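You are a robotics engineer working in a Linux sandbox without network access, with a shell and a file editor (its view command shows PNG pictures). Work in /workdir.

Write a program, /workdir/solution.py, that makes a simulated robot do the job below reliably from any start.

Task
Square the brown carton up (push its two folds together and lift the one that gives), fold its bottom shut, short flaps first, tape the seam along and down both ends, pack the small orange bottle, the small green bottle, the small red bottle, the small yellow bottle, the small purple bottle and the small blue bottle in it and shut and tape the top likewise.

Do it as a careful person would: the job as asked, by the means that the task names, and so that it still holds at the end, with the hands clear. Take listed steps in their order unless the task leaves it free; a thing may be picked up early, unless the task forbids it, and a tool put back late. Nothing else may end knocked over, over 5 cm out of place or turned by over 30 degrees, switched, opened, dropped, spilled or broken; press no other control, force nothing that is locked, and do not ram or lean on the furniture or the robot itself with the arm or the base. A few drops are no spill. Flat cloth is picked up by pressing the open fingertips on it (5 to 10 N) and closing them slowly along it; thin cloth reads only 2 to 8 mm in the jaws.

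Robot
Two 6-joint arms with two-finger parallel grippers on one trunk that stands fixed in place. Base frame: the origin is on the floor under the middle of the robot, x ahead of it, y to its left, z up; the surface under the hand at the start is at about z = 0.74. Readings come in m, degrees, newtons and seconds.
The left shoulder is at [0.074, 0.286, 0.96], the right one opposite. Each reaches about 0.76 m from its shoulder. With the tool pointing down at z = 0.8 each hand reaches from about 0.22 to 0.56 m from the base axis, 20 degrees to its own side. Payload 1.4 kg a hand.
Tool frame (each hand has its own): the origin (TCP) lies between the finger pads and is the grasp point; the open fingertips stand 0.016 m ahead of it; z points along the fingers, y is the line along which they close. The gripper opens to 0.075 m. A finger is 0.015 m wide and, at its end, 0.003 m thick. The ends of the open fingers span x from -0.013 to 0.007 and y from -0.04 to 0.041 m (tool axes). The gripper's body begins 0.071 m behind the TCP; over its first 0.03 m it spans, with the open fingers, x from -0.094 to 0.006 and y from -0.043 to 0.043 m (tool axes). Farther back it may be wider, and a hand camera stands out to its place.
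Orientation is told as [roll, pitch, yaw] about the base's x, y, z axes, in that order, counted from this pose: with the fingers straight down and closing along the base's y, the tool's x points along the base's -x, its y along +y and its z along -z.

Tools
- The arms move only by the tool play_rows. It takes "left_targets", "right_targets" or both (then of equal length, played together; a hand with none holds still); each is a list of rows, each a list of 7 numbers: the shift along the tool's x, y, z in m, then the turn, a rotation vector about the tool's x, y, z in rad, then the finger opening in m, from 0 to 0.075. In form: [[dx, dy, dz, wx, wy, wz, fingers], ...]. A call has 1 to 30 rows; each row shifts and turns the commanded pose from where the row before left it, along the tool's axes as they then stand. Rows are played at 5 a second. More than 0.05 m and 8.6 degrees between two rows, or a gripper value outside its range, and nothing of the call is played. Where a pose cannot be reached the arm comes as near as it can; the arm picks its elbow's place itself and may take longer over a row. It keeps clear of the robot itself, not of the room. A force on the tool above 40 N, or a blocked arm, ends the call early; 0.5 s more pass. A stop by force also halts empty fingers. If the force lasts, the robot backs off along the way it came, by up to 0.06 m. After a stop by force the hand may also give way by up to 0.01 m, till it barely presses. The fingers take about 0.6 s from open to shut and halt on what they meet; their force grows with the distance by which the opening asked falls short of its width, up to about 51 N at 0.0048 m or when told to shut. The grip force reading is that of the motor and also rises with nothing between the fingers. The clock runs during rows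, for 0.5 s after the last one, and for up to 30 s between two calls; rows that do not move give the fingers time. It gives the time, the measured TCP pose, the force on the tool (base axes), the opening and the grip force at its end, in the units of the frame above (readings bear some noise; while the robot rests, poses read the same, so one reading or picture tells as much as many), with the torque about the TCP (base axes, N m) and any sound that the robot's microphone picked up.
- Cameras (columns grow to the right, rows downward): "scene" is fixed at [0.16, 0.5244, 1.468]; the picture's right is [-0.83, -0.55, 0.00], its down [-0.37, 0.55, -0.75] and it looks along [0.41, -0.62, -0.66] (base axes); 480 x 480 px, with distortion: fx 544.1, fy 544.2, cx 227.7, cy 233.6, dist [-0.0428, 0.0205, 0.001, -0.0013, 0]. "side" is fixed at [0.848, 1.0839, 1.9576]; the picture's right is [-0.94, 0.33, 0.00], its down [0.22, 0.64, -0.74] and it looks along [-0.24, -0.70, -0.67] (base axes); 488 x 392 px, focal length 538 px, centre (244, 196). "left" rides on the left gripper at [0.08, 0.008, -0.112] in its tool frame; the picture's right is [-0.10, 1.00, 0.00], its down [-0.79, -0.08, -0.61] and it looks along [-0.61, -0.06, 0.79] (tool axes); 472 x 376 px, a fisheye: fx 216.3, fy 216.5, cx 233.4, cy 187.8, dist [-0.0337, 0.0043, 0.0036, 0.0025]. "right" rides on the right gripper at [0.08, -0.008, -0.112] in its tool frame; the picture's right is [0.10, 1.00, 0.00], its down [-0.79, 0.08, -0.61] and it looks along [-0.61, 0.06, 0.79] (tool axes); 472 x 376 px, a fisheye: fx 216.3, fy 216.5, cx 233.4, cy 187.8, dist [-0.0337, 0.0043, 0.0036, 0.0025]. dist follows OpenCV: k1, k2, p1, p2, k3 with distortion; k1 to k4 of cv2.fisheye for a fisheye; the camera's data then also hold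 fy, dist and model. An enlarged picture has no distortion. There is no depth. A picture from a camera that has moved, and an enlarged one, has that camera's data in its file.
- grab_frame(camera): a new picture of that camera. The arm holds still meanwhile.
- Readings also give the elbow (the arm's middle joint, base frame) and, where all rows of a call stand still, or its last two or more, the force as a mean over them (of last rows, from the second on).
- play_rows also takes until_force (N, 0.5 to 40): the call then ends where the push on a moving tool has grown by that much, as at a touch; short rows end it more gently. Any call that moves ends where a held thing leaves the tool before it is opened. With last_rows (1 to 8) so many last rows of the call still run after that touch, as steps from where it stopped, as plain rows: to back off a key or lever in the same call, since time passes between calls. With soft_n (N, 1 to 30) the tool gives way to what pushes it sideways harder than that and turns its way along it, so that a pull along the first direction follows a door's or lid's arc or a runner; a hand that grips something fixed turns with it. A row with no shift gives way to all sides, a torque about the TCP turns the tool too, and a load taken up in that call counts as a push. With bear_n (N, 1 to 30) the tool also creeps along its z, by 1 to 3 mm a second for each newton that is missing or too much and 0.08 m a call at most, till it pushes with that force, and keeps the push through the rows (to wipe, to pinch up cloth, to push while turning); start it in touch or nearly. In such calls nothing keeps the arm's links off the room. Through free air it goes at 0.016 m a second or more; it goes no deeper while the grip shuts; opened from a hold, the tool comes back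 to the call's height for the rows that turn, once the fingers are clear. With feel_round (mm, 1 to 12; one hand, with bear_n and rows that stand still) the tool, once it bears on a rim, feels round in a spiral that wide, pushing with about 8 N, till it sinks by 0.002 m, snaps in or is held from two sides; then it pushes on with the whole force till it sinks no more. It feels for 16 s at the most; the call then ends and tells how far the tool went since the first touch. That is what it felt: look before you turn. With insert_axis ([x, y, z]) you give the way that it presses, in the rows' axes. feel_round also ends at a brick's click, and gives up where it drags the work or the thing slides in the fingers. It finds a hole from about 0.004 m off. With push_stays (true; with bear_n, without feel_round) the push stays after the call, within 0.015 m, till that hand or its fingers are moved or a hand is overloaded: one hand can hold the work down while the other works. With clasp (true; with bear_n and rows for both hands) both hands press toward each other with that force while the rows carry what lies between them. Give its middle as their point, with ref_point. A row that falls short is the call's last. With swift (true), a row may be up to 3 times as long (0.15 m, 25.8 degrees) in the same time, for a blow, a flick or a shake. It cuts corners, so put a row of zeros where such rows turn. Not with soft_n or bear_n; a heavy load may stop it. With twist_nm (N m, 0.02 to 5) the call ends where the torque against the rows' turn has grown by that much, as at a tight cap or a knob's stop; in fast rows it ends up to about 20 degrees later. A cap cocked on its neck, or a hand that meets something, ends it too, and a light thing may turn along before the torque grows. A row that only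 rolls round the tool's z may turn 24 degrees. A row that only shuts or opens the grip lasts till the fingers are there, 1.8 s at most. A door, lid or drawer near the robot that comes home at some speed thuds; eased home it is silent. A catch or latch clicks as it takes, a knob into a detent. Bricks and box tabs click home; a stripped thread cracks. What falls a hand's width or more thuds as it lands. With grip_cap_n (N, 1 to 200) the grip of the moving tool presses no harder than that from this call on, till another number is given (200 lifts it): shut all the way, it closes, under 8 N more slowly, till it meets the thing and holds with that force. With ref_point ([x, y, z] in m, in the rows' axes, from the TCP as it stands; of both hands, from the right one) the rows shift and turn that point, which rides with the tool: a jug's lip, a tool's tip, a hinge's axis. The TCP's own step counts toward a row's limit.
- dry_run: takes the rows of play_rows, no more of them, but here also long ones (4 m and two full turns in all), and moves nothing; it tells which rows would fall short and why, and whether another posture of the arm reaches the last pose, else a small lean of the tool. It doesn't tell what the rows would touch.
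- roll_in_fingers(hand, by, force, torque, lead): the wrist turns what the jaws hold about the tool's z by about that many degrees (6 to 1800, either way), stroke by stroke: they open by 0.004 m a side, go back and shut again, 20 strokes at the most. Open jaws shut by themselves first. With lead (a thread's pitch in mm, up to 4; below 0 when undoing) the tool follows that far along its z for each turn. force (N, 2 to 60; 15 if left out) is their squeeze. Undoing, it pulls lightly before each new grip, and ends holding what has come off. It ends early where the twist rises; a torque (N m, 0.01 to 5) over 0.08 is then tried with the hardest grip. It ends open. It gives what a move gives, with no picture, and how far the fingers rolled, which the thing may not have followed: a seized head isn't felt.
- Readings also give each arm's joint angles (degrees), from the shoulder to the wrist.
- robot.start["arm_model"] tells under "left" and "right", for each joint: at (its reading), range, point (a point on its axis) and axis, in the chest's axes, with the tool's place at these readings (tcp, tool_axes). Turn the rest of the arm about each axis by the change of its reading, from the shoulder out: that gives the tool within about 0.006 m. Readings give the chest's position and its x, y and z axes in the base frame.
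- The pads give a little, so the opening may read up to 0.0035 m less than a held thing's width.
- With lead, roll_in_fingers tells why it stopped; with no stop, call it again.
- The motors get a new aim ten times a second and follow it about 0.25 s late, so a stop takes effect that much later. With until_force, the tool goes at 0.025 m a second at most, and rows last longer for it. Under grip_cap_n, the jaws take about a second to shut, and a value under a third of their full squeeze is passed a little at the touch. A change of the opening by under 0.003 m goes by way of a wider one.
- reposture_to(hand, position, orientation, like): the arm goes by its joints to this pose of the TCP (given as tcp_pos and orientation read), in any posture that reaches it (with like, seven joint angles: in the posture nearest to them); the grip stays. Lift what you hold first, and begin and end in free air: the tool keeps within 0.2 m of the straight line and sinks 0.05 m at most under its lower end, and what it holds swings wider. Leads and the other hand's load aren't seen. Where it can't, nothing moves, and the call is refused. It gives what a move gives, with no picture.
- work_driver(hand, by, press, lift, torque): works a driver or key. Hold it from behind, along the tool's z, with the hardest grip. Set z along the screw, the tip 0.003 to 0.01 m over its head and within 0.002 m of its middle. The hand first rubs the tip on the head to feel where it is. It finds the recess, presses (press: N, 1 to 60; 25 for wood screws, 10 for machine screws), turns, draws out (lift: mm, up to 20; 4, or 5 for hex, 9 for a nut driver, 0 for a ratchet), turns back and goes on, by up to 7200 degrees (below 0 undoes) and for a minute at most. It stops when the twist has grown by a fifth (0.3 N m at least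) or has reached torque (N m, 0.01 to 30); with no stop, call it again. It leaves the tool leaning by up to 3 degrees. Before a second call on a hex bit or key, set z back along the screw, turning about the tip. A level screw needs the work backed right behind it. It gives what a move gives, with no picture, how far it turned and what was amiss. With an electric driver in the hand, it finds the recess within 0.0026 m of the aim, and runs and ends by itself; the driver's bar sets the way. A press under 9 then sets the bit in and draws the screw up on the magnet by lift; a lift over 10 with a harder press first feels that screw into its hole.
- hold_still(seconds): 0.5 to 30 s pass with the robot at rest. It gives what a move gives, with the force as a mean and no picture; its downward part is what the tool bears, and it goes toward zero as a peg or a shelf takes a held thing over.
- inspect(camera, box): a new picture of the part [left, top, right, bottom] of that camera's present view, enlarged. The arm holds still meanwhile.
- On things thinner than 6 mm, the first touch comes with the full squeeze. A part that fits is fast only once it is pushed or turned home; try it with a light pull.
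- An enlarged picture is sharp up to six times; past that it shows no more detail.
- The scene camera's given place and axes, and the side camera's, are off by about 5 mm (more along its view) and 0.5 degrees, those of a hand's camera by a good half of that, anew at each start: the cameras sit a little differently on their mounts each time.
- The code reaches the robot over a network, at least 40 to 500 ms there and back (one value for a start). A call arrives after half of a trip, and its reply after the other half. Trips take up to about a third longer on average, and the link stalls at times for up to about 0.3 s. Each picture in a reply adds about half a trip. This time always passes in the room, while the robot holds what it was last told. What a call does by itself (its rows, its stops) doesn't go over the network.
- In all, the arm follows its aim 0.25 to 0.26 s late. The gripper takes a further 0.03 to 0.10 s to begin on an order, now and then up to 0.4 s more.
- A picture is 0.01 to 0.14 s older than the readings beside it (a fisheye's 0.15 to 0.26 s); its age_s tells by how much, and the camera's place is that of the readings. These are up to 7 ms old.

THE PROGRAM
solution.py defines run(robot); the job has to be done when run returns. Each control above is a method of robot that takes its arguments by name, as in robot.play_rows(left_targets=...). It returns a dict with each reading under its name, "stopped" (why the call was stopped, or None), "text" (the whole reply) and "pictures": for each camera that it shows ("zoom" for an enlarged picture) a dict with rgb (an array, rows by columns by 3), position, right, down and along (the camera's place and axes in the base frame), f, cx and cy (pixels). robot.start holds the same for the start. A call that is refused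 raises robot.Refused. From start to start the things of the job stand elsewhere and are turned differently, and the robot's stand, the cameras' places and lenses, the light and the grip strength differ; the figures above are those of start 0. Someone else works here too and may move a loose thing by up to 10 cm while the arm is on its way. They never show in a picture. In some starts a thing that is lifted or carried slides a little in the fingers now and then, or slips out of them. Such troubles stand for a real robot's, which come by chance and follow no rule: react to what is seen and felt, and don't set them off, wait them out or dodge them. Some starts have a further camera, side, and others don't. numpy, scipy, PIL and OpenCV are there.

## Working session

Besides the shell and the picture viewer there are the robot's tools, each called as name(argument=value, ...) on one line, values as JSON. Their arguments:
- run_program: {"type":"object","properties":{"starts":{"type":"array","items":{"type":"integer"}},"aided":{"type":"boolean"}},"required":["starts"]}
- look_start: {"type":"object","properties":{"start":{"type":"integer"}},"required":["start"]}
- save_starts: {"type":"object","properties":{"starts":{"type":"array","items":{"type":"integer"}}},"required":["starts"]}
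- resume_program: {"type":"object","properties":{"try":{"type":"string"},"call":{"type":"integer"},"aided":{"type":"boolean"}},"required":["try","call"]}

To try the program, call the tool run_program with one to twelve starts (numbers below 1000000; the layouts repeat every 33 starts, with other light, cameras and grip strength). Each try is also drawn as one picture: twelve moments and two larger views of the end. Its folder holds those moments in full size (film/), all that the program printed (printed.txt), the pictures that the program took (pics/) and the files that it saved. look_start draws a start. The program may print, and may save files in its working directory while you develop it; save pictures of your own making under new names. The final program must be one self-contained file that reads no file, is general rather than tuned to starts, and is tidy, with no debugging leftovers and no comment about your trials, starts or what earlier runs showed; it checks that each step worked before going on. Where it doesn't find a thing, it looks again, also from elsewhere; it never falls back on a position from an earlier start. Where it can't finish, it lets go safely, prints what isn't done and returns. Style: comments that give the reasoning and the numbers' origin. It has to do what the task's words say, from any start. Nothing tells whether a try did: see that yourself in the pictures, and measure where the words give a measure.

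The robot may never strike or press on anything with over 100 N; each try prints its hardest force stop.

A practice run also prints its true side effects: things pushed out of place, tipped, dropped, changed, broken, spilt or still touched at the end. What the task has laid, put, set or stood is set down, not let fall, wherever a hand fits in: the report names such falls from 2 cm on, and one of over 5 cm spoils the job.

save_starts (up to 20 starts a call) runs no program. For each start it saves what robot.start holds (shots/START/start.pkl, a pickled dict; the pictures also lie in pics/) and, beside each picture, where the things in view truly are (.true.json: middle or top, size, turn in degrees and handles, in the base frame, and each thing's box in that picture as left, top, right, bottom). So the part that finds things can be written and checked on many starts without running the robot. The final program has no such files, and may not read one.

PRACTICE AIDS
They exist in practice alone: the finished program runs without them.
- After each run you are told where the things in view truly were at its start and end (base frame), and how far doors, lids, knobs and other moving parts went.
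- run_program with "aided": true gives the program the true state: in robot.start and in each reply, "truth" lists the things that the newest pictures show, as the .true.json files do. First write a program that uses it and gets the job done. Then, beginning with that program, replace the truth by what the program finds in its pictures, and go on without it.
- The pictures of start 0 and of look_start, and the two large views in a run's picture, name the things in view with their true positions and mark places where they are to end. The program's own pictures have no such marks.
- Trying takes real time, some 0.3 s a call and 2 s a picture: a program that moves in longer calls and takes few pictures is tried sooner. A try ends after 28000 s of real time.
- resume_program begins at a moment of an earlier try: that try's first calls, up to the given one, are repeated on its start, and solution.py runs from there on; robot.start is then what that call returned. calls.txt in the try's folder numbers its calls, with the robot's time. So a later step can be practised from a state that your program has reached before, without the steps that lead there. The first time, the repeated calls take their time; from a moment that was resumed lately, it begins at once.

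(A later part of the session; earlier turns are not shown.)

```bash
cd /workdir; cat $(ls -d runs/*/ | tail -1)printed.txt | cut -c1-600
```

```text
0.0 None [0.3339, -0.2604, 0.9893] [0.7, -0.1, 0.2] [0.2, 0.2, -0.2] [6.8, 10.3, 0.0, 91.2, 78.3, 89.4, 6.6] ['scene', 'right', 'left', 'side'] True 0.0
time_s: 0.8
left_tcp_pos: [0.2922, 0.4155, 0.9876]
left_orientation: [-0.1, 0.6, 0.4]
left_ft_force: [0.4, -0.2, 0.6]
left_mean force: [0.05, 0.26, -0.19]
left_moment: [0.0, 0.02, -0.04]
left_grip_width: 0.0751
left_grip_force: 0.0
left_joint angles: [-22.7, 6.4, 0.0, 96.2, 78.0, 90.2, -22.3]
left_elbow: [0.1059, 0.3191, 1.2222]
right_tcp_pos: [0.3339, -0.2605, 0.9893]
right_orientation: [0.7, -0.1, 0.1]
right_ft_force: [0.1, -1.1, -0.2]
right_mean force: [0.06, 0.03, 0.23]
right_moment: [0.0, -0.02, 0.02]
right_grip_width: 0.0751
right_grip_force: 0.0
right_joint angles: [6.8, 10.3, 0.0, 91.2, 78.3, 89.4, 6.6]
right_elbow: [0.1269, -0.292, 1.22]
right joints allow a turn about the tool's z of: [110.0, -130.0]
chest position: [-0.0, -0.0, 0.96]
chest axes: [[1.0, 0.0, 0.0], [0.0, 1.0, 0.0], [0.0, 0.0, 1.0]]
dict_keys(['stopped', 'text', 'time_s', 'left_tcp_pos', 'left_orientation', 'left_ft_force', 'left_mean force', 'left_moment', 'left_grip_width', 'left_grip_force', 'left_joint angles', 'left_elbow', 'right_tcp_pos', 'right_orientation', 'right_ft_force', 'right_mean force', 'right_moment', 'right_grip_width', 'right_grip_force', 'right_joint angles', 'right_elbow', "right joints allow a turn about the tool's z of", 'chest position', 'chest axes', 'truth', 'pictures'])
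0.8 None [0.3339, -0.2605, 0.9893] [0.7, -0.1, 0.1] [0.1, -1.1, -0.2] [6.8, 10.3, 0.0, 91.2, 78.3, 89.4, 6.6] [] True 0.73
2.4 None [0.3321, -0.2613, 1.0298] [0.7, -0.8, 0.1] [-1.9, -1.4, -1.9] [6.7, 10.5, 0.0, 81.6, 87.1, 89.4, 6.6] [] True 1.85
3.7 None [0.3309, -0.2611, 1.0302] [0.7, -0.5, 0.1] [-1.6, -0.3, -1.3] [6.7, 10.5, 0.0, 81.6, 87.4, 89.4, 6.6] [] True 2.64
6.3 None [0.3327, -0.2604, 0.9387] [0.7, -0.5, 0.2] [-0.4, 0.8, 0.6] [6.8, 10.4, 0.0, 102.5, 66.4, 89.4, 6.6] [] True 4.46
7.5 None [0.3354, -0.2599, 0.9381] [0.8, -1.1, 0.2] [0.1, -1.1, 0.2] [6.8, 10.4, 0.0, 102.6, 65.8, 89.4, 6.6] [] True 5.69
10.2 None [0.4337, -0.2555, 0.9342] [0.8, -1.5, 0.0] [-2.1, -0.1, -1.4] [5.8, 32.3, 0.0, 73.2, 72.9, 89.4, 5.8] [] True 8.23
11.4 None [0.432, -0.2559, 0.9345] [0.7, -1.0, 0.1] [-2.3, 0.9, -0.9] [5.8, 32.4, 0.0, 73.0, 73.5, 89.4, 5.7] [] True 9.44
14.0 None [0.3348, -0.2623, 0.9286] [0.5, 0.9, 0.3] [0.9, -0.8, 1.4] [6.5, 12.5, 0.0, 102.6, 65.7, 89.4, 6.1] [] True 11.46
15.3 None [0.3359, -0.2619, 0.9283] [0.6, 0.6, 0.3] [1.8, -0.6, 0.9] [6.5, 12.5, 0.0, 102.7, 65.4, 89.4, 6.2] [] True 12.86
17.9 None [0.3323, -0.1616, 0.9331] [1.3, -0.8, 0.8] [-0.8, -0.9, -1.3] [23.3, 15.6, 0.0, 97.3, 65.8, 89.1, 22.5] [] True 15.79
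19.1 None [0.3318, -0.1613, 0.9333] [1.2, -0.7, 0.4] [-1.9, -0.6, -1.0] [23.3, 15.7, 0.0, 97.3, 65.9, 89.1, 22.9] [] True 16.85
21.8 None [0.3338, -0.257, 0.929] [0.5, 0.7, -0.5] [1.8, -0.3, 1.0] [7.3, 12.2, 0.0, 102.8, 65.6, 89.4, 7.8] [] True 18.52
23.0 None [0.3339, -0.2577, 0.9289] [0.6, 0.7, 0.0] [1.3, 0.2, -0.2] [7.3, 12.2, 0.0, 102.8, 65.6, 89.4, 7.3] [] True 19.71
23.8 None [0.3339, -0.2576, 0.9288] [0.6, 0.7, 0.0] [1.6, 0.6, 0.9] [7.3, 12.2, 0.0, 102.8, 65.6, 89.4, 7.3] [] True 20.8
24.7 None [0.3339, -0.2574, 0.9288] [0.6, 0.7, 0.0] [1.8, 0.2, 0.1] [7.3, 12.2, 0.0, 102.8, 65.6, 89.4, 7.3] [] True 21.5
25.5 None [0.3338, -0.2566, 0.9289] [0.6, 0.7, 0.2] [1.2, -0.3, 0.0] [7.5, 12.2, 0.0, 102.8, 65.6, 89.4, 7.3] [] True 22.23
26.4 None [0.3338, -0.2565, 0.9289] [0.6, 0.7, 0.2] [1.2, -0.1, -0.3] [7.5, 12.2, 0.0, 102.8, 65.6, 89.4, 7.3] [] True 23.05
27.2 None [0.3337, -0.2561, 0.9289] [0.6, 0.7, 0.3] [0.7, -0.4, 0.4] [7.6, 12.2, 0.0, 102.8, 65.6, 89.4, 7.3] [] True 23.81
28.0 None [0.3342, -0.2559, 0.9289] [0.6, 0.5, 0.3] [0.7, -0.2, 1.0] [7.6, 12.2, 0.0, 102.8, 65.4, 89.3, 7.3] [] True 24.53
28.9 None [0.3343, -0.2558, 0.9288] [0.6, 0.5, 0.3] [0.8, 0.0, -0.1] [7.6, 12.2, 0.0, 102.9, 65.4, 89.3, 7.3] [] True 25.47
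29.7 None [0.334, -0.2546, 0.9286] [0.6, 0.5, 0.3] [0.9, -0.5, -0.7] [7.9, 12.2, 0.0, 102.9, 65.4, 89.3, 7.5] [] True 26.2
30.5 None [0.334, -0.2546, 0.9286] [0.6, 0.5, 0.3] [0.4, -0.4, 1.0] [7.9, 12.2, 0.0, 102.9, 65.4, 89.3, 7.6] [] True 27.01
31.4 None [0.3339, -0.2545, 0.9287] [0.6, 0.5, 0.3] [-0.4, -0.9, 0.0] [7.9, 12.2, 0.0, 102.9, 65.4, 89.3, 7.6] [] True 27.73
32.2 None [0.3339, -0.2544, 0.9288] [0.6, 0.5, 0.3] [1.1, -0.5, -0.3] [7.9, 12.2, 0.0, 102.8, 65.4, 89.3, 7.6] [] True 28.32
33.1 None [0.3337, -0.2544, 0.9289] [0.6, 0.5, 0.3] [-0.7, 0.5, -0.1] [7.9, 12.2, 0.0, 102.8, 65.5, 89.3, 7.6] [] True 29.04
33.9 None [0.3336, -0.2545, 0.929] [0.6, 0.6, 0.3] [0.0, 0.1, -0.9] [7.9, 12.1, 0.0, 102.8, 65.5, 89.3, 7.6] [] True 30.08
34.7 None [0.3328, -0.2542, 0.9294] [0.6, 0.7, 0.3] [0.3, 0.3, 0.3] [7.9, 12.1, 0.0, 102.8, 65.7, 89.3, 7.6] [] True 31.01
35.6 None [0.3323, -0.2543, 0.9297] [0.5, 0.8, 0.3] [0.7, -1.3, -0.3] [7.9, 12.1, 0.0, 102.8, 65.8, 89.3, 7.6] [] True 31.92
36.4 None [0.3315, -0.2542, 0.9299] [0.5, 1.0, 0.3] [-0.5, -0.1, -1.5] [7.9, 12.1, 0.0, 102.8, 66.1, 89.3, 7.6] [] True 32.71
57.0 None [0.3331, -0.2535, 0.9319] [0.6, 0.6, 0.4] [-0.6, 0.0, -0.5] [8.1, 12.0, 0.0, 102.4, 66.2, 89.4, 7.7] [] True 46.14
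time_s: 57.0
left_tcp_pos: [0.2922, 0.4155, 0.9875]
left_orientation: [-0.1, 0.6, 0.4]
left_ft_force: [-0.3, 0.2, -0.4]
left_mean force: [0.06, -0.03, 0.04]
left_moment: [0.03, 0.0, 0.01]
left_grip_width: 0.0751
left_grip_force: 0.1
left_joint angles: [-22.7, 6.4, 0.0, 96.2, 78.0, 90.2, -22.3]
left_elbow: [0.1059, 0.3191, 1.2222]
right_tcp_pos: [0.3331, -0.2535, 0.9319]
right_orientation: [0.6, 0.6, 0.4]
right_ft_force: [-0.6, 0.0, -0.5]
right_mean force: [0.07, -0.19, -0.69]
right_moment: [0.01, 0.02, 0.01]
right_grip_width: 0.0751
right_grip_force: 0.0
right_joint angles: [8.1, 12.0, 0.0, 102.4, 66.2, 89.4, 7.7]
right_elbow: [0.1341, -0.2902, 1.2179]
chest position: [-0.0, -0.0, 0.96]
chest axes: [[1.0, 0.0, 0.0], [0.0, 1.0, 0.0], [0.0, 0.0, 1.0]]
{'stopped': None, 'text': 'right hand would fall short: row 1 (row 1: joint 4 at its end (1 is at the shoulder); short by 0.347 m and 0.0 degrees; no clear posture reaches the last pose from here)', 'right hand would fall short': 'row 1 (row 1: joint 4 at its end (1 is at the shoulder); short by 0.347 m and 0.0 degrees; no clear posture reaches the last pose from here)', 'truth': [{'name': 'brown carton', 'centre': [0.443, 0.08, 0.742], 'size': [0.16, 0.125, 0.004], 'yaw': -65.0, 'tilt': 0, 'foot_top_z': [0.74, 0.743]}, {'name': 'small orange bottle', 'centre': [0.549, -0.158, 0.793], 'size': 
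58.4 None [0.3376, -0.2529, 1.0233] [0.7, -0.5, 0.4] [-1.0, -0.1, -1.1] [8.1, 11.9, 0.0, 81.4, 86.1, 89.4, 7.6] [] True 47.97
time_s: 58.4
left_tcp_pos: [0.2922, 0.4155, 0.9875]
left_orientation: [-0.1, 0.6, 0.4]
left_ft_force: [1.0, 0.3, 0.3]
left_moment: [-0.01, 0.01, -0.04]
left_grip_width: 0.0751
left_grip_force: 0.0
left_joint angles: [-22.7, 6.4, 0.0, 96.2, 78.0, 90.2, -22.3]
left_elbow: [0.1059, 0.3191, 1.2222]
right_tcp_pos: [0.3376, -0.2529, 1.0233]
right_orientation: [0.7, -0.5, 0.4]
right_ft_force: [-1.0, -0.1, -1.1]
right_moment: [0.02, -0.05, 0.0]
right_grip_width: 0.0751
right_grip_force: 0.0
right_joint angles: [8.1, 11.9, 0.0, 81.4, 86.1, 89.4, 7.6]
right_elbow: [0.1341, -0.2902, 1.2179]
right hand out of reach, approached as far as the arm can: row 3 (row 3: joint 4 at its end (1 is at the shoulder); short by 0.027 m and 0.0 degrees)
right joints allow a turn about the tool's z of: [110.0, -130.0]
chest position: [-0.0, -0.0, 0.96]
chest axes: [[1.0, 0.0, 0.0], [0.0, 1.0, 0.0], [0.0, 0.0, 1.0]]
60.0 None [0.3334, -0.2533, 0.9804] [0.5, 1.3, 0.4] [1.7, -0.2, 0.7] [8.1, 11.7, 0.0, 91.8, 77.7, 89.4, 7.7] [] True 49.33
time_s: 60.0
left_tcp_pos: [0.2922, 0.4155, 0.9875]
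left_orientation: [-0.1, 0.6, 0.4]
left_ft_force: [-0.8, -0.8, -0.3]
left_moment: [0.01, 0.01, 0.01]
left_grip_width: 0.0751
left_grip_force: 0.0
left_joint angles: [-22.7, 6.4, 0.0, 96.2, 78.0, 90.2, -22.3]
left_elbow: [0.1059, 0.3191, 1.2222]
right_tcp_pos: [0.3334, -0.2533, 0.9804]
right_orientation: [0.5, 1.3, 0.4]
right_ft_force: [1.7, -0.2, 0.7]
right_moment: [0.0, 0.02, -0.01]
right_grip_width: 0.0751
right_grip_force: 0.0
right_joint angles: [8.1, 11.7, 0.0, 91.8, 77.7, 89.4, 7.7]
right_elbow: [0.1331, -0.2902, 1.2179]
right joints allow a turn about the tool's z of: [110.0, -130.0]
chest position: [-0.0, -0.0, 0.96]
chest axes: [[1.0, 0.0, 0.0], [0.0, 1.0, 0.0], [0.0, 0.0, 1.0]]
61.3 None [0.3418, -0.2962, 1.0495] [1.5, -42.6, -1.2] [0.0, -0.1, 0.7] [0.3, -25.5, 0.0, 116.0, 46.9, 89.5, 1.1] [] True 50.34
time_s: 61.3
left_tcp_pos: [0.2922, 0.4154, 0.9875]
left_orientation: [-0.1, 0.6, 0.4]
left_ft_force: [0.6, 0.2, 0.8]
left_moment: [0.0, -0.03, 0.0]
left_grip_width: 0.0751
left_grip_force: 0.0
left_joint angles: [-22.7, 6.4, 0.0, 96.2, 78.0, 90.2, -22.3]
left_elbow: [0.1059, 0.3191, 1.2222]
right_tcp_pos: [0.3418, -0.2962, 1.0495]
right_orientation: [1.5, -42.6, -1.2]
right_ft_force: [0.0, -0.1, 0.7]
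right_moment: [0.04, 0.02, 0.0]
right_grip_width: 0.0751
right_grip_force: 0.0
right_joint angles: [0.3, -25.5, 0.0, 116.0, 46.9, 89.5, 1.1]
right_elbow: [-0.0341, -0.3001, 1.198]
chest position: [-0.0, -0.0, 0.96]
chest axes: [[1.0, 0.0, 0.0], [0.0, 1.0, 0.0], [0.0, 0.0, 1.0]]



                                                                                                                                                                                                                                                                                                                                                                                                                                                                                                                                                                                                                        
```

```bash
cd /workdir; cat > solution.py <<'E'
import time
def run(robot):
    t0=time.time()
    r=robot.hold_still(seconds=25)
    print(round(t0%10000,1), round(time.time()-t0,1))
E
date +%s | cut -c7-
```

```text
4737
```

run_program(starts=[0,1,2,3,4,5], aided=true)

```text
start 0: the program ran to its end; ended at 26 s after 1 calls; force stops 0; side effects: none; picture: runs/005_start0/film.png
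truly, at the start (base frame, m): brown carton middle [0.419, 0.122, 0.742], turned -71.0 degrees; small orange bottle middle [0.522, -0.324, 0.793], turned -30.0 degrees; brown carton inside top [0.365, 0.103, 0.798], turned -71.0 degrees; small green bottle middle [0.388, -0.162, 0.793], turned 78.0 degrees; small red bottle middle [0.478, -0.145, 0.793], turned 131.0 degrees; small yellow bottle middle [0.643, -0.293, 0.793], turned 147.0 degrees; small purple bottle middle [0.565, -0.209, 0.793], turned 109.0 degrees; small blue bottle middle [0.374, -0.272, 0.793], turned -164.0 degrees; brown carton left bottom flap middle [0.328, 0.117, 0.748], turned to 0.0 degrees (shut 90.0, open 0.0); brown carton front bottom flap middle [0.333, 0.092, 0.742], turned to 0.0 degrees (shut 90.0, open 0.0); brown carton back bottom flap middle [0.369, -0.012, 0.749], turned to 0.0 degrees (shut 90.0, open 0.0); brown carton left wall middle [0.41, 0.146, 0.748], turned to 2.0 degrees (shut 90.0, open 0.0); brown carton back wall middle [0.455, 0.018, 0.749], turned to 178.0 degrees (shut 90.0, open 0.0); brown carton left top flap middle [0.492, 0.174, 0.748], turned to 0.0 degrees (shut 90.0, open 0.0); brown carton front top flap middle [0.504, 0.152, 0.742], turned to 0.0 degrees (shut 90.0, open 0.0); brown carton back top flap middle [0.54, 0.048, 0.749], turned to 0.0 degrees (shut 90.0, open 0.0)
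truly, at the end (base frame, m): brown carton middle [0.419, 0.122, 0.742], turned -71.0 degrees; small orange bottle middle [0.522, -0.324, 0.793], turned -30.0 degrees; brown carton inside top [0.365, 0.103, 0.798], turned -71.0 degrees; small green bottle middle [0.388, -0.162, 0.793], turned 78.0 degrees; small red bottle middle [0.478, -0.145, 0.793], turned 131.0 degrees; small yellow bottle middle [0.643, -0.293, 0.793], turned 147.0 degrees; small purple bottle middle [0.565, -0.209, 0.793], turned 109.0 degrees; small blue bottle middle [0.374, -0.272, 0.793], turned -164.0 degrees; brown carton left bottom flap middle [0.328, 0.117, 0.748], turned to 0.0 degrees (shut 90.0, open 0.0); brown carton front bottom flap middle [0.333, 0.092, 0.742], turned to 0.0 degrees (shut 90.0, open 0.0); brown carton back bottom flap middle [0.369, -0.012, 0.749], turned to 0.0 degrees (shut 90.0, open 0.0); brown carton left wall middle [0.41, 0.146, 0.748], turned to 2.0 degrees (shut 90.0, open 0.0); brown carton back wall middle [0.455, 0.018, 0.749], turned to 178.0 degrees (shut 90.0, open 0.0); brown carton left top flap middle [0.492, 0.174, 0.748], turned to 0.0 degrees (shut 90.0, open 0.0); brown carton front top flap middle [0.504, 0.152, 0.742], turned to 0.0 degrees (shut 90.0, open 0.0); brown carton back top flap middle [0.54, 0.048, 0.749], turned to 0.0 degrees (shut 90.0, open 0.0)
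truly, parts that move: brown carton left bottom flap turns from 90 (shut) to 0 (open) degrees: 0 at the start, 0 to 0 on the way, 0 at the end; brown carton front bottom flap turns from 90 (shut) to 0 (open) degrees: 0 at the start, 0 to 0 on the way, 0 at the end; brown carton back bottom flap turns from 90 (shut) to 0 (open) degrees: 0 at the start, 0 to 0 on the way, 0 at the end; brown carton left wall turns from 90 (shut) to 0 (open) degrees: 2 at the start, 2 to 2 on the way, 2 at the end; brown carton back wall turns from 90 (shut) to 0 (open) degrees: 178 at the start, 178 to 178 on the way, 178 at the end; brown carton left top flap turns from 90 (shut) to 0 (open) degrees: 0 at the start, 0 to 0 on the way, 0 at the end; brown carton front top flap turns from 90 (shut) to 0 (open) degrees: 0 at the start, 0 to 0 on the way, 0 at the end; brown carton back top flap turns from 90 (shut) to 0 (open) degrees: 0 at the start, 0 to 0 on the way, 0 at the end
4765.1 17.0

start 1: the program ran to its end; ended at 26 s after 1 calls; force stops 0; side effects: none; picture: runs/005_start1/film.png
truly, at the start (base frame, m): brown carton middle [0.386, 0.049, 0.742], turned -97.0 degrees; small orange bottle middle [0.34, -0.424, 0.793], turned 55.0 degrees; brown carton inside top [0.329, 0.057, 0.798], turned -97.0 degrees; small green bottle middle [0.431, -0.232, 0.793], turned 19.0 degrees; small red bottle middle [0.362, -0.191, 0.793], turned -97.0 degrees; small yellow bottle middle [0.243, -0.185, 0.793], turned -25.0 degrees; small purple bottle middle [0.505, -0.241, 0.793], turned 141.0 degrees; small blue bottle middle [0.295, -0.275, 0.793], turned 92.0 degrees; brown carton left bottom flap middle [0.302, 0.085, 0.748], turned to 0.0 degrees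 (shut 90.0, open 0.0); brown carton front bottom flap middle [0.295, 0.061, 0.742], turned to 0.0 degrees (shut 90.0, open 0.0); brown carton back bottom flap middle [0.282, -0.048, 0.749], turned to 0.0 degrees (shut 90.0, open 0.0); brown carton left wall middle [0.389, 0.074, 0.748], turned to 2.0 degrees (shut 90.0, open 0.0); brown carton back wall middle [0.372, -0.06, 0.749], turned to 178.0 degrees (shut 90.0, open 0.0); brown carton left top flap middle [0.475, 0.063, 0.748], turned to 0.0 degrees (shut 90.0, open 0.0); brown carton front top flap middle [0.476, 0.038, 0.742], turned to 0.0 degrees (shut 90.0, open 0.0); brown carton back top flap middle [0.462, -0.071, 0.749], turned to 0.0 degrees (shut 90.0, open 0.0)
truly, at the end (base frame, m): brown carton middle [0.386, 0.049, 0.742], turned -97.0 degrees; small orange bottle middle [0.34, -0.424, 0.793], turned 55.0 degrees; brown carton inside top [0.329, 0.057, 0.798], turned -97.0 degrees; small green bottle middle [0.431, -0.232, 0.793], turned 19.0 degrees; small red bottle middle [0.362, -0.191, 0.793], turned -97.0 degrees; small yellow bottle middle [0.243, -0.185, 0.793], turned -25.0 degrees; small purple bottle middle [0.505, -0.241, 0.793], turned 141.0 degrees; small blue bottle middle [0.295, -0.275, 0.793], turned 92.0 degrees; brown carton left bottom flap middle [0.302, 0.085, 0.748], turned to 0.0 degrees (shut 90.0, open 0.0); brown carton front bottom flap middle [0.295, 0.061, 0.742], turned to 0.0 degrees (shut 90.0, open 0.0); brown carton back bottom flap middle [0.282, -0.048, 0.749], turned to 0.0 degrees (shut 90.0, open 0.0); brown carton left wall middle [0.389, 0.074, 0.748], turned to 2.0 degrees (shut 90.0, open 0.0); brown carton back wall middle [0.372, -0.06, 0.749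], turned to 178.0 degrees (shut 90.0, open 0.0); brown carton right wall middle [0.369, -0.085, 0.744], turned to 2.0 degrees (shut 90.0, open 0.0); brown carton left top flap middle [0.475, 0.063, 0.748], turned to 0.0 degrees (shut 90.0, open 0.0); brown carton front top flap middle [0.476, 0.038, 0.742], turned to 0.0 degrees (shut 90.0, open 0.0)
truly, parts that move: brown carton left bottom flap turns from 90 (shut) to 0 (open) degrees: 0 at the start, 0 to 0 on the way, 0 at the end; brown carton front bottom flap turns from 90 (shut) to 0 (open) degrees: 0 at the start, 0 to 0 on the way, 0 at the end; brown carton back bottom flap turns from 90 (shut) to 0 (open) degrees: 0 at the start, 0 to 0 on the way, 0 at the end; brown carton left wall turns from 90 (shut) to 0 (open) degrees: 2 at the start, 2 to 2 on the way, 2 at the end; brown carton back wall turns from 90 (shut) to 0 (open) degrees: 178 at the start, 178 to 178 on the way, 178 at the end; brown carton left top flap turns from 90 (shut) to 0 (open) degrees: 0 at the start, 0 to 0 on the way, 0 at the end; brown carton front top flap turns from 90 (shut) to 0 (open) degrees: 0 at the start, 0 to 0 on the way, 0 at the end; brown carton back top flap turns from 90 (shut) to 0 (open) degrees: 0 at the start, 0 to 0 on the way, 0 at the end
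4767.1 17.6

start 2: the program ran to its end; ended at 26 s after 1 calls; force stops 0; side effects: none; picture: runs/005_start2/film.png
truly, at the start (base frame, m): brown carton middle [0.439, 0.024, 0.742], turned -16.0 degrees; small orange bottle middle [0.37, -0.221, 0.793], turned -96.0 degrees; brown carton inside top [0.424, -0.03, 0.798], turned -16.0 degrees; small green bottle middle [0.451, -0.28, 0.793], turned 164.0 degrees; small red bottle middle [0.532, -0.175, 0.793], turned -165.0 degrees; small yellow bottle middle [0.561, -0.367, 0.793], turned 27.0 degrees; small purple bottle middle [0.321, -0.143, 0.793], turned 124.0 degrees; small blue bottle middle [0.359, -0.426, 0.793], turned -112.0 degrees; brown carton left bottom flap middle [0.391, -0.053, 0.748], turned to 0.0 degrees (shut 90.0, open 0.0); brown carton left wall middle [0.415, 0.031, 0.748], turned to 2.0 degrees (shut 90.0, open 0.0); brown carton front bottom flap middle [0.414, -0.063, 0.742], turned to 0.0 degrees (shut 90.0, open 0.0); brown carton left top flap middle [0.44, 0.114, 0.748], turned to 0.0 degrees (shut 90.0, open 0.0); brown carton front top flap middle [0.465, 0.111, 0.742], turned to 0.0 degrees (shut 90.0, open 0.0); brown carton back bottom flap middle [0.52, -0.094, 0.749], turned to 0.0 degrees (shut 90.0, open 0.0); brown carton back wall middle [0.545, -0.007, 0.749], turned to 178.0 degrees (shut 90.0, open 0.0); brown carton back top flap middle [0.57, 0.081, 0.749], turned to 0.0 degrees (shut 90.0, open 0.0)
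truly, at the end (base frame, m): brown carton middle [0.439, 0.024, 0.742], turned -16.0 degrees; small orange bottle middle [0.37, -0.221, 0.793], turned -96.0 degrees; brown carton inside top [0.424, -0.03, 0.798], turned -16.0 degrees; small green bottle middle [0.451, -0.28, 0.793], turned 164.0 degrees; small red bottle middle [0.532, -0.175, 0.793], turned -165.0 degrees; small yellow bottle middle [0.561, -0.367, 0.793], turned 27.0 degrees; small purple bottle middle [0.321, -0.143, 0.793], turned 124.0 degrees; small blue bottle middle [0.359, -0.426, 0.793], turned -112.0 degrees; brown carton left bottom flap middle [0.391, -0.053, 0.748], turned to 0.0 degrees (shut 90.0, open 0.0); brown carton left wall middle [0.415, 0.031, 0.748], turned to 2.0 degrees (shut 90.0, open 0.0); brown carton front bottom flap middle [0.414, -0.063, 0.742], turned to 0.0 degrees (shut 90.0, open 0.0); brown carton left top flap middle [0.44, 0.114, 0.748], turned to 0.0 degrees (shut 90.0, open 0.0); brown carton front top flap middle [0.465, 0.111, 0.742], turned to 0.0 degrees (shut 90.0, open 0.0); brown carton back bottom flap middle [0.52, -0.094, 0.749], turned to 0.0 degrees (shut 90.0, open 0.0); brown carton back wall middle [0.545, -0.007, 0.749], turned to 178.0 degrees (shut 90.0, open 0.0); brown carton back top flap middle [0.57, 0.081, 0.749], turned to 0.0 degrees (shut 90.0, open 0.0)
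truly, parts that move: brown carton left bottom flap turns from 90 (shut) to 0 (open) degrees: 0 at the start, 0 to 0 on the way, 0 at the end; brown carton left wall turns from 90 (shut) to 0 (open) degrees: 2 at the start, 2 to 2 on the way, 2 at the end; brown carton front bottom flap turns from 90 (shut) to 0 (open) degrees: 0 at the start, 0 to 0 on the way, 0 at the end; brown carton left top flap turns from 90 (shut) to 0 (open) degrees: 0 at the start, 0 to 0 on the way, 0 at the end; brown carton front top flap turns from 90 (shut) to 0 (open) degrees: 0 at the start, 0 to 0 on the way, 0 at the end; brown carton back bottom flap turns from 90 (shut) to 0 (open) degrees: 0 at the start, 0 to 0 on the way, 0 at the end; brown carton back wall turns from 90 (shut) to 0 (open) degrees: 178 at the start, 178 to 178 on the way, 178 at the end; brown carton back top flap turns from 90 (shut) to 0 (open) degrees: 0 at the start, 0 to 0 on the way, 0 at the end
4790.6 14.9

start 3: the program ran to its end; ended at 26 s after 1 calls; force stops 0; side effects: none; picture: runs/005_start3/film.png
truly, at the start (base frame, m): brown carton middle [0.443, 0.08, 0.742], turned -65.0 degrees; small orange bottle middle [0.549, -0.158, 0.793], turned -54.0 degrees; brown carton inside top [0.392, 0.056, 0.798], turned -65.0 degrees; small green bottle middle [0.452, -0.307, 0.793], turned 34.0 degrees; small red bottle middle [0.367, -0.152, 0.793], turned -164.0 degrees; small yellow bottle middle [0.565, -0.275, 0.793], turned -114.0 degrees; small purple bottle middle [0.635, 0.003, 0.793], turned 58.0 degrees; small blue bottle middle [0.345, -0.218, 0.793], turned 79.0 degrees; brown carton back bottom flap middle [0.407, -0.058, 0.749], turned to 0.0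 degrees (shut 90.0, open 0.0); folded blue t-shirt middle [0.445, 0.615, 0.771], turned -179.0 degrees; folded white t-shirt middle [0.451, 0.61, 0.75], turned 179.0 degrees; blue tape gun middle [0.522, 0.313, 0.769], turned 7.0 degrees; brown carton back wall middle [0.49, -0.019, 0.749], turned to 178.0 degrees (shut 90.0, open 0.0); brown carton front bottom flap middle [0.361, 0.042, 0.742], turned to 0.0 degrees (shut 90.0, open 0.0); brown carton left bottom flap middle [0.354, 0.066, 0.748], turned to 0.0 degrees (shut 90.0, open 0.0); brown carton left wall middle [0.433, 0.103, 0.748], turned to 2.0 degrees (shut 90.0, open 0.0)
truly, at the end (base frame, m): brown carton middle [0.443, 0.08, 0.742], turned -65.0 degrees; small orange bottle middle [0.549, -0.158, 0.793], turned -54.0 degrees; brown carton inside top [0.392, 0.056, 0.798], turned -65.0 degrees; small green bottle middle [0.452, -0.307, 0.793], turned 34.0 degrees; small red bottle middle [0.367, -0.152, 0.793], turned -164.0 degrees; small yellow bottle middle [0.565, -0.275, 0.793], turned -114.0 degrees; small purple bottle middle [0.635, 0.003, 0.793], turned 58.0 degrees; small blue bottle middle [0.345, -0.218, 0.793], turned 79.0 degrees; brown carton back bottom flap middle [0.407, -0.058, 0.749], turned to 0.0 degrees (shut 90.0, open 0.0); folded blue t-shirt middle [0.445, 0.615, 0.771], turned -179.0 degrees; folded white t-shirt middle [0.451, 0.61, 0.75], turned 179.0 degrees; blue tape gun middle [0.522, 0.313, 0.769], turned 7.0 degrees; brown carton back wall middle [0.49, -0.019, 0.749], turned to 178.0 degrees (shut 90.0, open 0.0); brown carton front bottom flap middle [0.361, 0.042, 0.742], turned to 0.0 degrees (shut 90.0, open 0.0); brown carton left bottom flap middle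 [0.354, 0.066, 0.748], turned to 0.0 degrees (shut 90.0, open 0.0); brown carton left wall middle [0.433, 0.103, 0.748], turned to 2.0 degrees (shut 90.0, open 0.0)
truly, parts that move: brown carton back bottom flap turns from 90 (shut) to 0 (open) degrees: 0 at the start, 0 to 0 on the way, 0 at the end; brown carton back wall turns from 90 (shut) to 0 (open) degrees: 178 at the start, 178 to 178 on the way, 178 at the end; brown carton front bottom flap turns from 90 (shut) to 0 (open) degrees: 0 at the start, 0 to 0 on the way, 0 at the end; brown carton left bottom flap turns from 90 (shut) to 0 (open) degrees: 0 at the start, 0 to 0 on the way, 0 at the end; brown carton left wall turns from 90 (shut) to 0 (open) degrees: 2 at the start, 2 to 2 on the way, 2 at the end
4790.7 14.5

start 4: the program ran to its end; ended at 26 s after 1 calls; force stops 0; side effects: none; picture: runs/005_start4/film.png
truly, at the start (base frame, m): small orange bottle middle [0.574, -0.302, 0.793], turned 36.0 degrees; brown carton inside top [0.514, 0.065, 0.798], turned -176.0 degrees; small green bottle middle [0.351, -0.292, 0.793], turned 109.0 degrees; small red bottle middle [0.403, -0.157, 0.793], turned -40.0 degrees; small yellow bottle middle [0.313, -0.152, 0.793], turned -43.0 degrees; small purple bottle middle [0.499, -0.189, 0.793], turned 128.0 degrees; small blue bottle middle [0.444, -0.366, 0.793], turned 103.0 degrees; brown carton right wall middle [0.383, -0.002, 0.744], turned to 2.0 degrees (shut 90.0, open 0.0); brown carton back wall middle [0.409, 0.0, 0.749], turned to 178.0 degrees (shut 90.0, open 0.0); brown carton right bottom flap middle [0.377, 0.084, 0.744], turned to -0.0 degrees (shut 90.0, open 0.0); brown carton back bottom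 flap middle [0.402, 0.09, 0.749], turned to 0.0 degrees (shut 90.0, open 0.0); brown carton back top flap middle [0.416, -0.091, 0.749], turned to 0.0 degrees (shut 90.0, open 0.0); brown carton front bottom flap middle [0.511, 0.099, 0.742], turned to 0.0 degrees (shut 90.0, open 0.0); brown carton left wall middle [0.543, 0.01, 0.748], turned to 2.0 degrees (shut 90.0, open 0.0); brown carton left bottom flap middle [0.537, 0.097, 0.748], turned to 0.0 degrees (shut 90.0, open 0.0); brown carton left top flap middle [0.55, -0.077, 0.748], turned to 0.0 degrees (shut 90.0, open 0.0)
truly, at the end (base frame, m): small orange bottle middle [0.574, -0.302, 0.793], turned 36.0 degrees; brown carton inside top [0.514, 0.065, 0.798], turned -176.0 degrees; small green bottle middle [0.351, -0.292, 0.793], turned 109.0 degrees; small red bottle middle [0.403, -0.157, 0.793], turned -40.0 degrees; small yellow bottle middle [0.313, -0.152, 0.793], turned -43.0 degrees; small purple bottle middle [0.499, -0.189, 0.793], turned 128.0 degrees; small blue bottle middle [0.444, -0.366, 0.793], turned 103.0 degrees; brown carton right wall middle [0.383, -0.002, 0.744], turned to 2.0 degrees (shut 90.0, open 0.0); brown carton back wall middle [0.409, 0.0, 0.749], turned to 178.0 degrees (shut 90.0, open 0.0); brown carton right bottom flap middle [0.377, 0.084, 0.744], turned to -0.0 degrees (shut 90.0, open 0.0); brown carton back bottom flap middle [0.402, 0.09, 0.749], turned to 0.0 degrees (shut 90.0, open 0.0); brown carton back top flap middle [0.416, -0.091, 0.749], turned to 0.0 degrees (shut 90.0, open 0.0); brown carton front bottom flap middle [0.511, 0.099, 0.742], turned to 0.0 degrees (shut 90.0, open 0.0); brown carton left wall middle [0.543, 0.01, 0.748], turned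 to 2.0 degrees (shut 90.0, open 0.0); brown carton left bottom flap middle [0.537, 0.097, 0.748], turned to 0.0 degrees (shut 90.0, open 0.0); brown carton left top flap middle [0.55, -0.077, 0.748], turned to 0.0 degrees (shut 90.0, open 0.0)
truly, parts that move: brown carton right wall turns from 90 (shut) to 0 (open) degrees: 2 at the start, 2 to 2 on the way, 2 at the end; brown carton back wall turns from 90 (shut) to 0 (open) degrees: 178 at the start, 178 to 178 on the way, 178 at the end; brown carton right bottom flap turns from 90 (shut) to 0 (open) degrees: -0 at the start, -0 to -0 on the way, -0 at the end; brown carton back bottom flap turns from 90 (shut) to 0 (open) degrees: 0 at the start, 0 to 0 on the way, 0 at the end; brown carton back top flap turns from 90 (shut) to 0 (open) degrees: 0 at the start, 0 to 0 on the way, 0 at the end; brown carton front bottom flap turns from 90 (shut) to 0 (open) degrees: 0 at the start, 0 to 0 on the way, 0 at the end; brown carton left wall turns from 90 (shut) to 0 (open) degrees: 2 at the start, 2 to 2 on the way, 2 at the end; brown carton left bottom flap turns from 90 (shut) to 0 (open) degrees: 0 at the start, 0 to 0 on the way, 0 at the end
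4767.4 17.1

start 5: the program ran to its end; ended at 26 s after 1 calls; force stops 0; side effects: none; picture: runs/005_start5/film.png
truly, at the start (base frame, m): brown carton middle [0.481, 0.116, 0.742], turned -89.0 degrees; small orange bottle middle [0.412, -0.312, 0.793], turned -34.0 degrees; brown carton inside top [0.425, 0.115, 0.798], turned -89.0 degrees; small green bottle middle [0.491, -0.244, 0.793], turned -158.0 degrees; small red bottle middle [0.644, -0.321, 0.793], turned 69.0 degrees; small yellow bottle middle [0.715, -0.163, 0.793], turned 74.0 degrees; small purple bottle middle [0.632, -0.158, 0.793], turned 142.0 degrees; small blue bottle middle [0.678, 0.016, 0.793], turned -94.0 degrees; brown carton front bottom flap middle [0.39, 0.114, 0.742], turned to 0.0 degrees (shut 90.0, open 0.0); brown carton back bottom flap middle [0.393, 0.004, 0.749], turned to 0.0 degrees (shut 90.0, open 0.0); brown carton left bottom flap middle [0.394, 0.139, 0.748], turned to 0.0 degrees (shut 90.0, open 0.0); brown carton left wall middle [0.481, 0.141, 0.748], turned to 2.0 degrees (shut 90.0, open 0.0); brown carton back wall middle [0.483, 0.006, 0.749], turned to 178.0 degrees (shut 90.0, open 0.0); brown carton left top flap middle [0.568, 0.142, 0.748], turned to 0.0 degrees (shut 90.0, open 0.0); brown carton front top flap middle [0.572, 0.117, 0.742], turned to 0.0 degrees (shut 90.0, open 0.0); brown carton back top flap middle [0.574, 0.008, 0.749], turned to 0.0 degrees (shut 90.0, open 0.0)
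truly, at the end (base frame, m): brown carton middle [0.481, 0.116, 0.742], turned -89.0 degrees; small orange bottle middle [0.412, -0.312, 0.793], turned -34.0 degrees; brown carton inside top [0.425, 0.115, 0.798], turned -89.0 degrees; small green bottle middle [0.491, -0.244, 0.793], turned -158.0 degrees; small red bottle middle [0.644, -0.321, 0.793], turned 69.0 degrees; small yellow bottle middle [0.715, -0.163, 0.793], turned 74.0 degrees; small purple bottle middle [0.632, -0.158, 0.793], turned 142.0 degrees; small blue bottle middle [0.678, 0.016, 0.793], turned -94.0 degrees; brown carton front bottom flap middle [0.39, 0.114, 0.742], turned to 0.0 degrees (shut 90.0, open 0.0); brown carton back bottom flap middle [0.393, 0.004, 0.749], turned to 0.0 degrees (shut 90.0, open 0.0); brown carton left bottom flap middle [0.394, 0.139, 0.748], turned to 0.0 degrees (shut 90.0, open 0.0); brown carton left wall middle [0.481, 0.141, 0.748], turned to 2.0 degrees (shut 90.0, open 0.0); brown carton back wall middle [0.483, 0.006, 0.749], turned to 178.0 degrees (shut 90.0, open 0.0); brown carton left top flap middle [0.568, 0.142, 0.748], turned to 0.0 degrees (shut 90.0, open 0.0); brown carton front top flap middle [0.572, 0.117, 0.742], turned to 0.0 degrees (shut 90.0, open 0.0); brown carton back top flap middle [0.574, 0.008, 0.749], turned to 0.0 degrees (shut 90.0, open 0.0)
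truly, parts that move: brown carton front bottom flap turns from 90 (shut) to 0 (open) degrees: 0 at the start, 0 to 0 on the way, 0 at the end; brown carton back bottom flap turns from 90 (shut) to 0 (open) degrees: 0 at the start, 0 to 0 on the way, 0 at the end; brown carton left bottom flap turns from 90 (shut) to 0 (open) degrees: 0 at the start, 0 to 0 on the way, 0 at the end; brown carton left wall turns from 90 (shut) to 0 (open) degrees: 2 at the start, 2 to 2 on the way, 2 at the end; brown carton back wall turns from 90 (shut) to 0 (open) degrees: 178 at the start, 178 to 178 on the way, 178 at the end; brown carton left top flap turns from 90 (shut) to 0 (open) degrees: 0 at the start, 0 to 0 on the way, 0 at the end; brown carton front top flap turns from 90 (shut) to 0 (open) degrees: 0 at the start, 0 to 0 on the way, 0 at the end; brown carton back top flap turns from 90 (shut) to 0 (open) degrees: 0 at the start, 0 to 0 on the way, 0 at the end
4767.1 15.8
```

```bash
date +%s | cut -c7-
```

```text
4812
```

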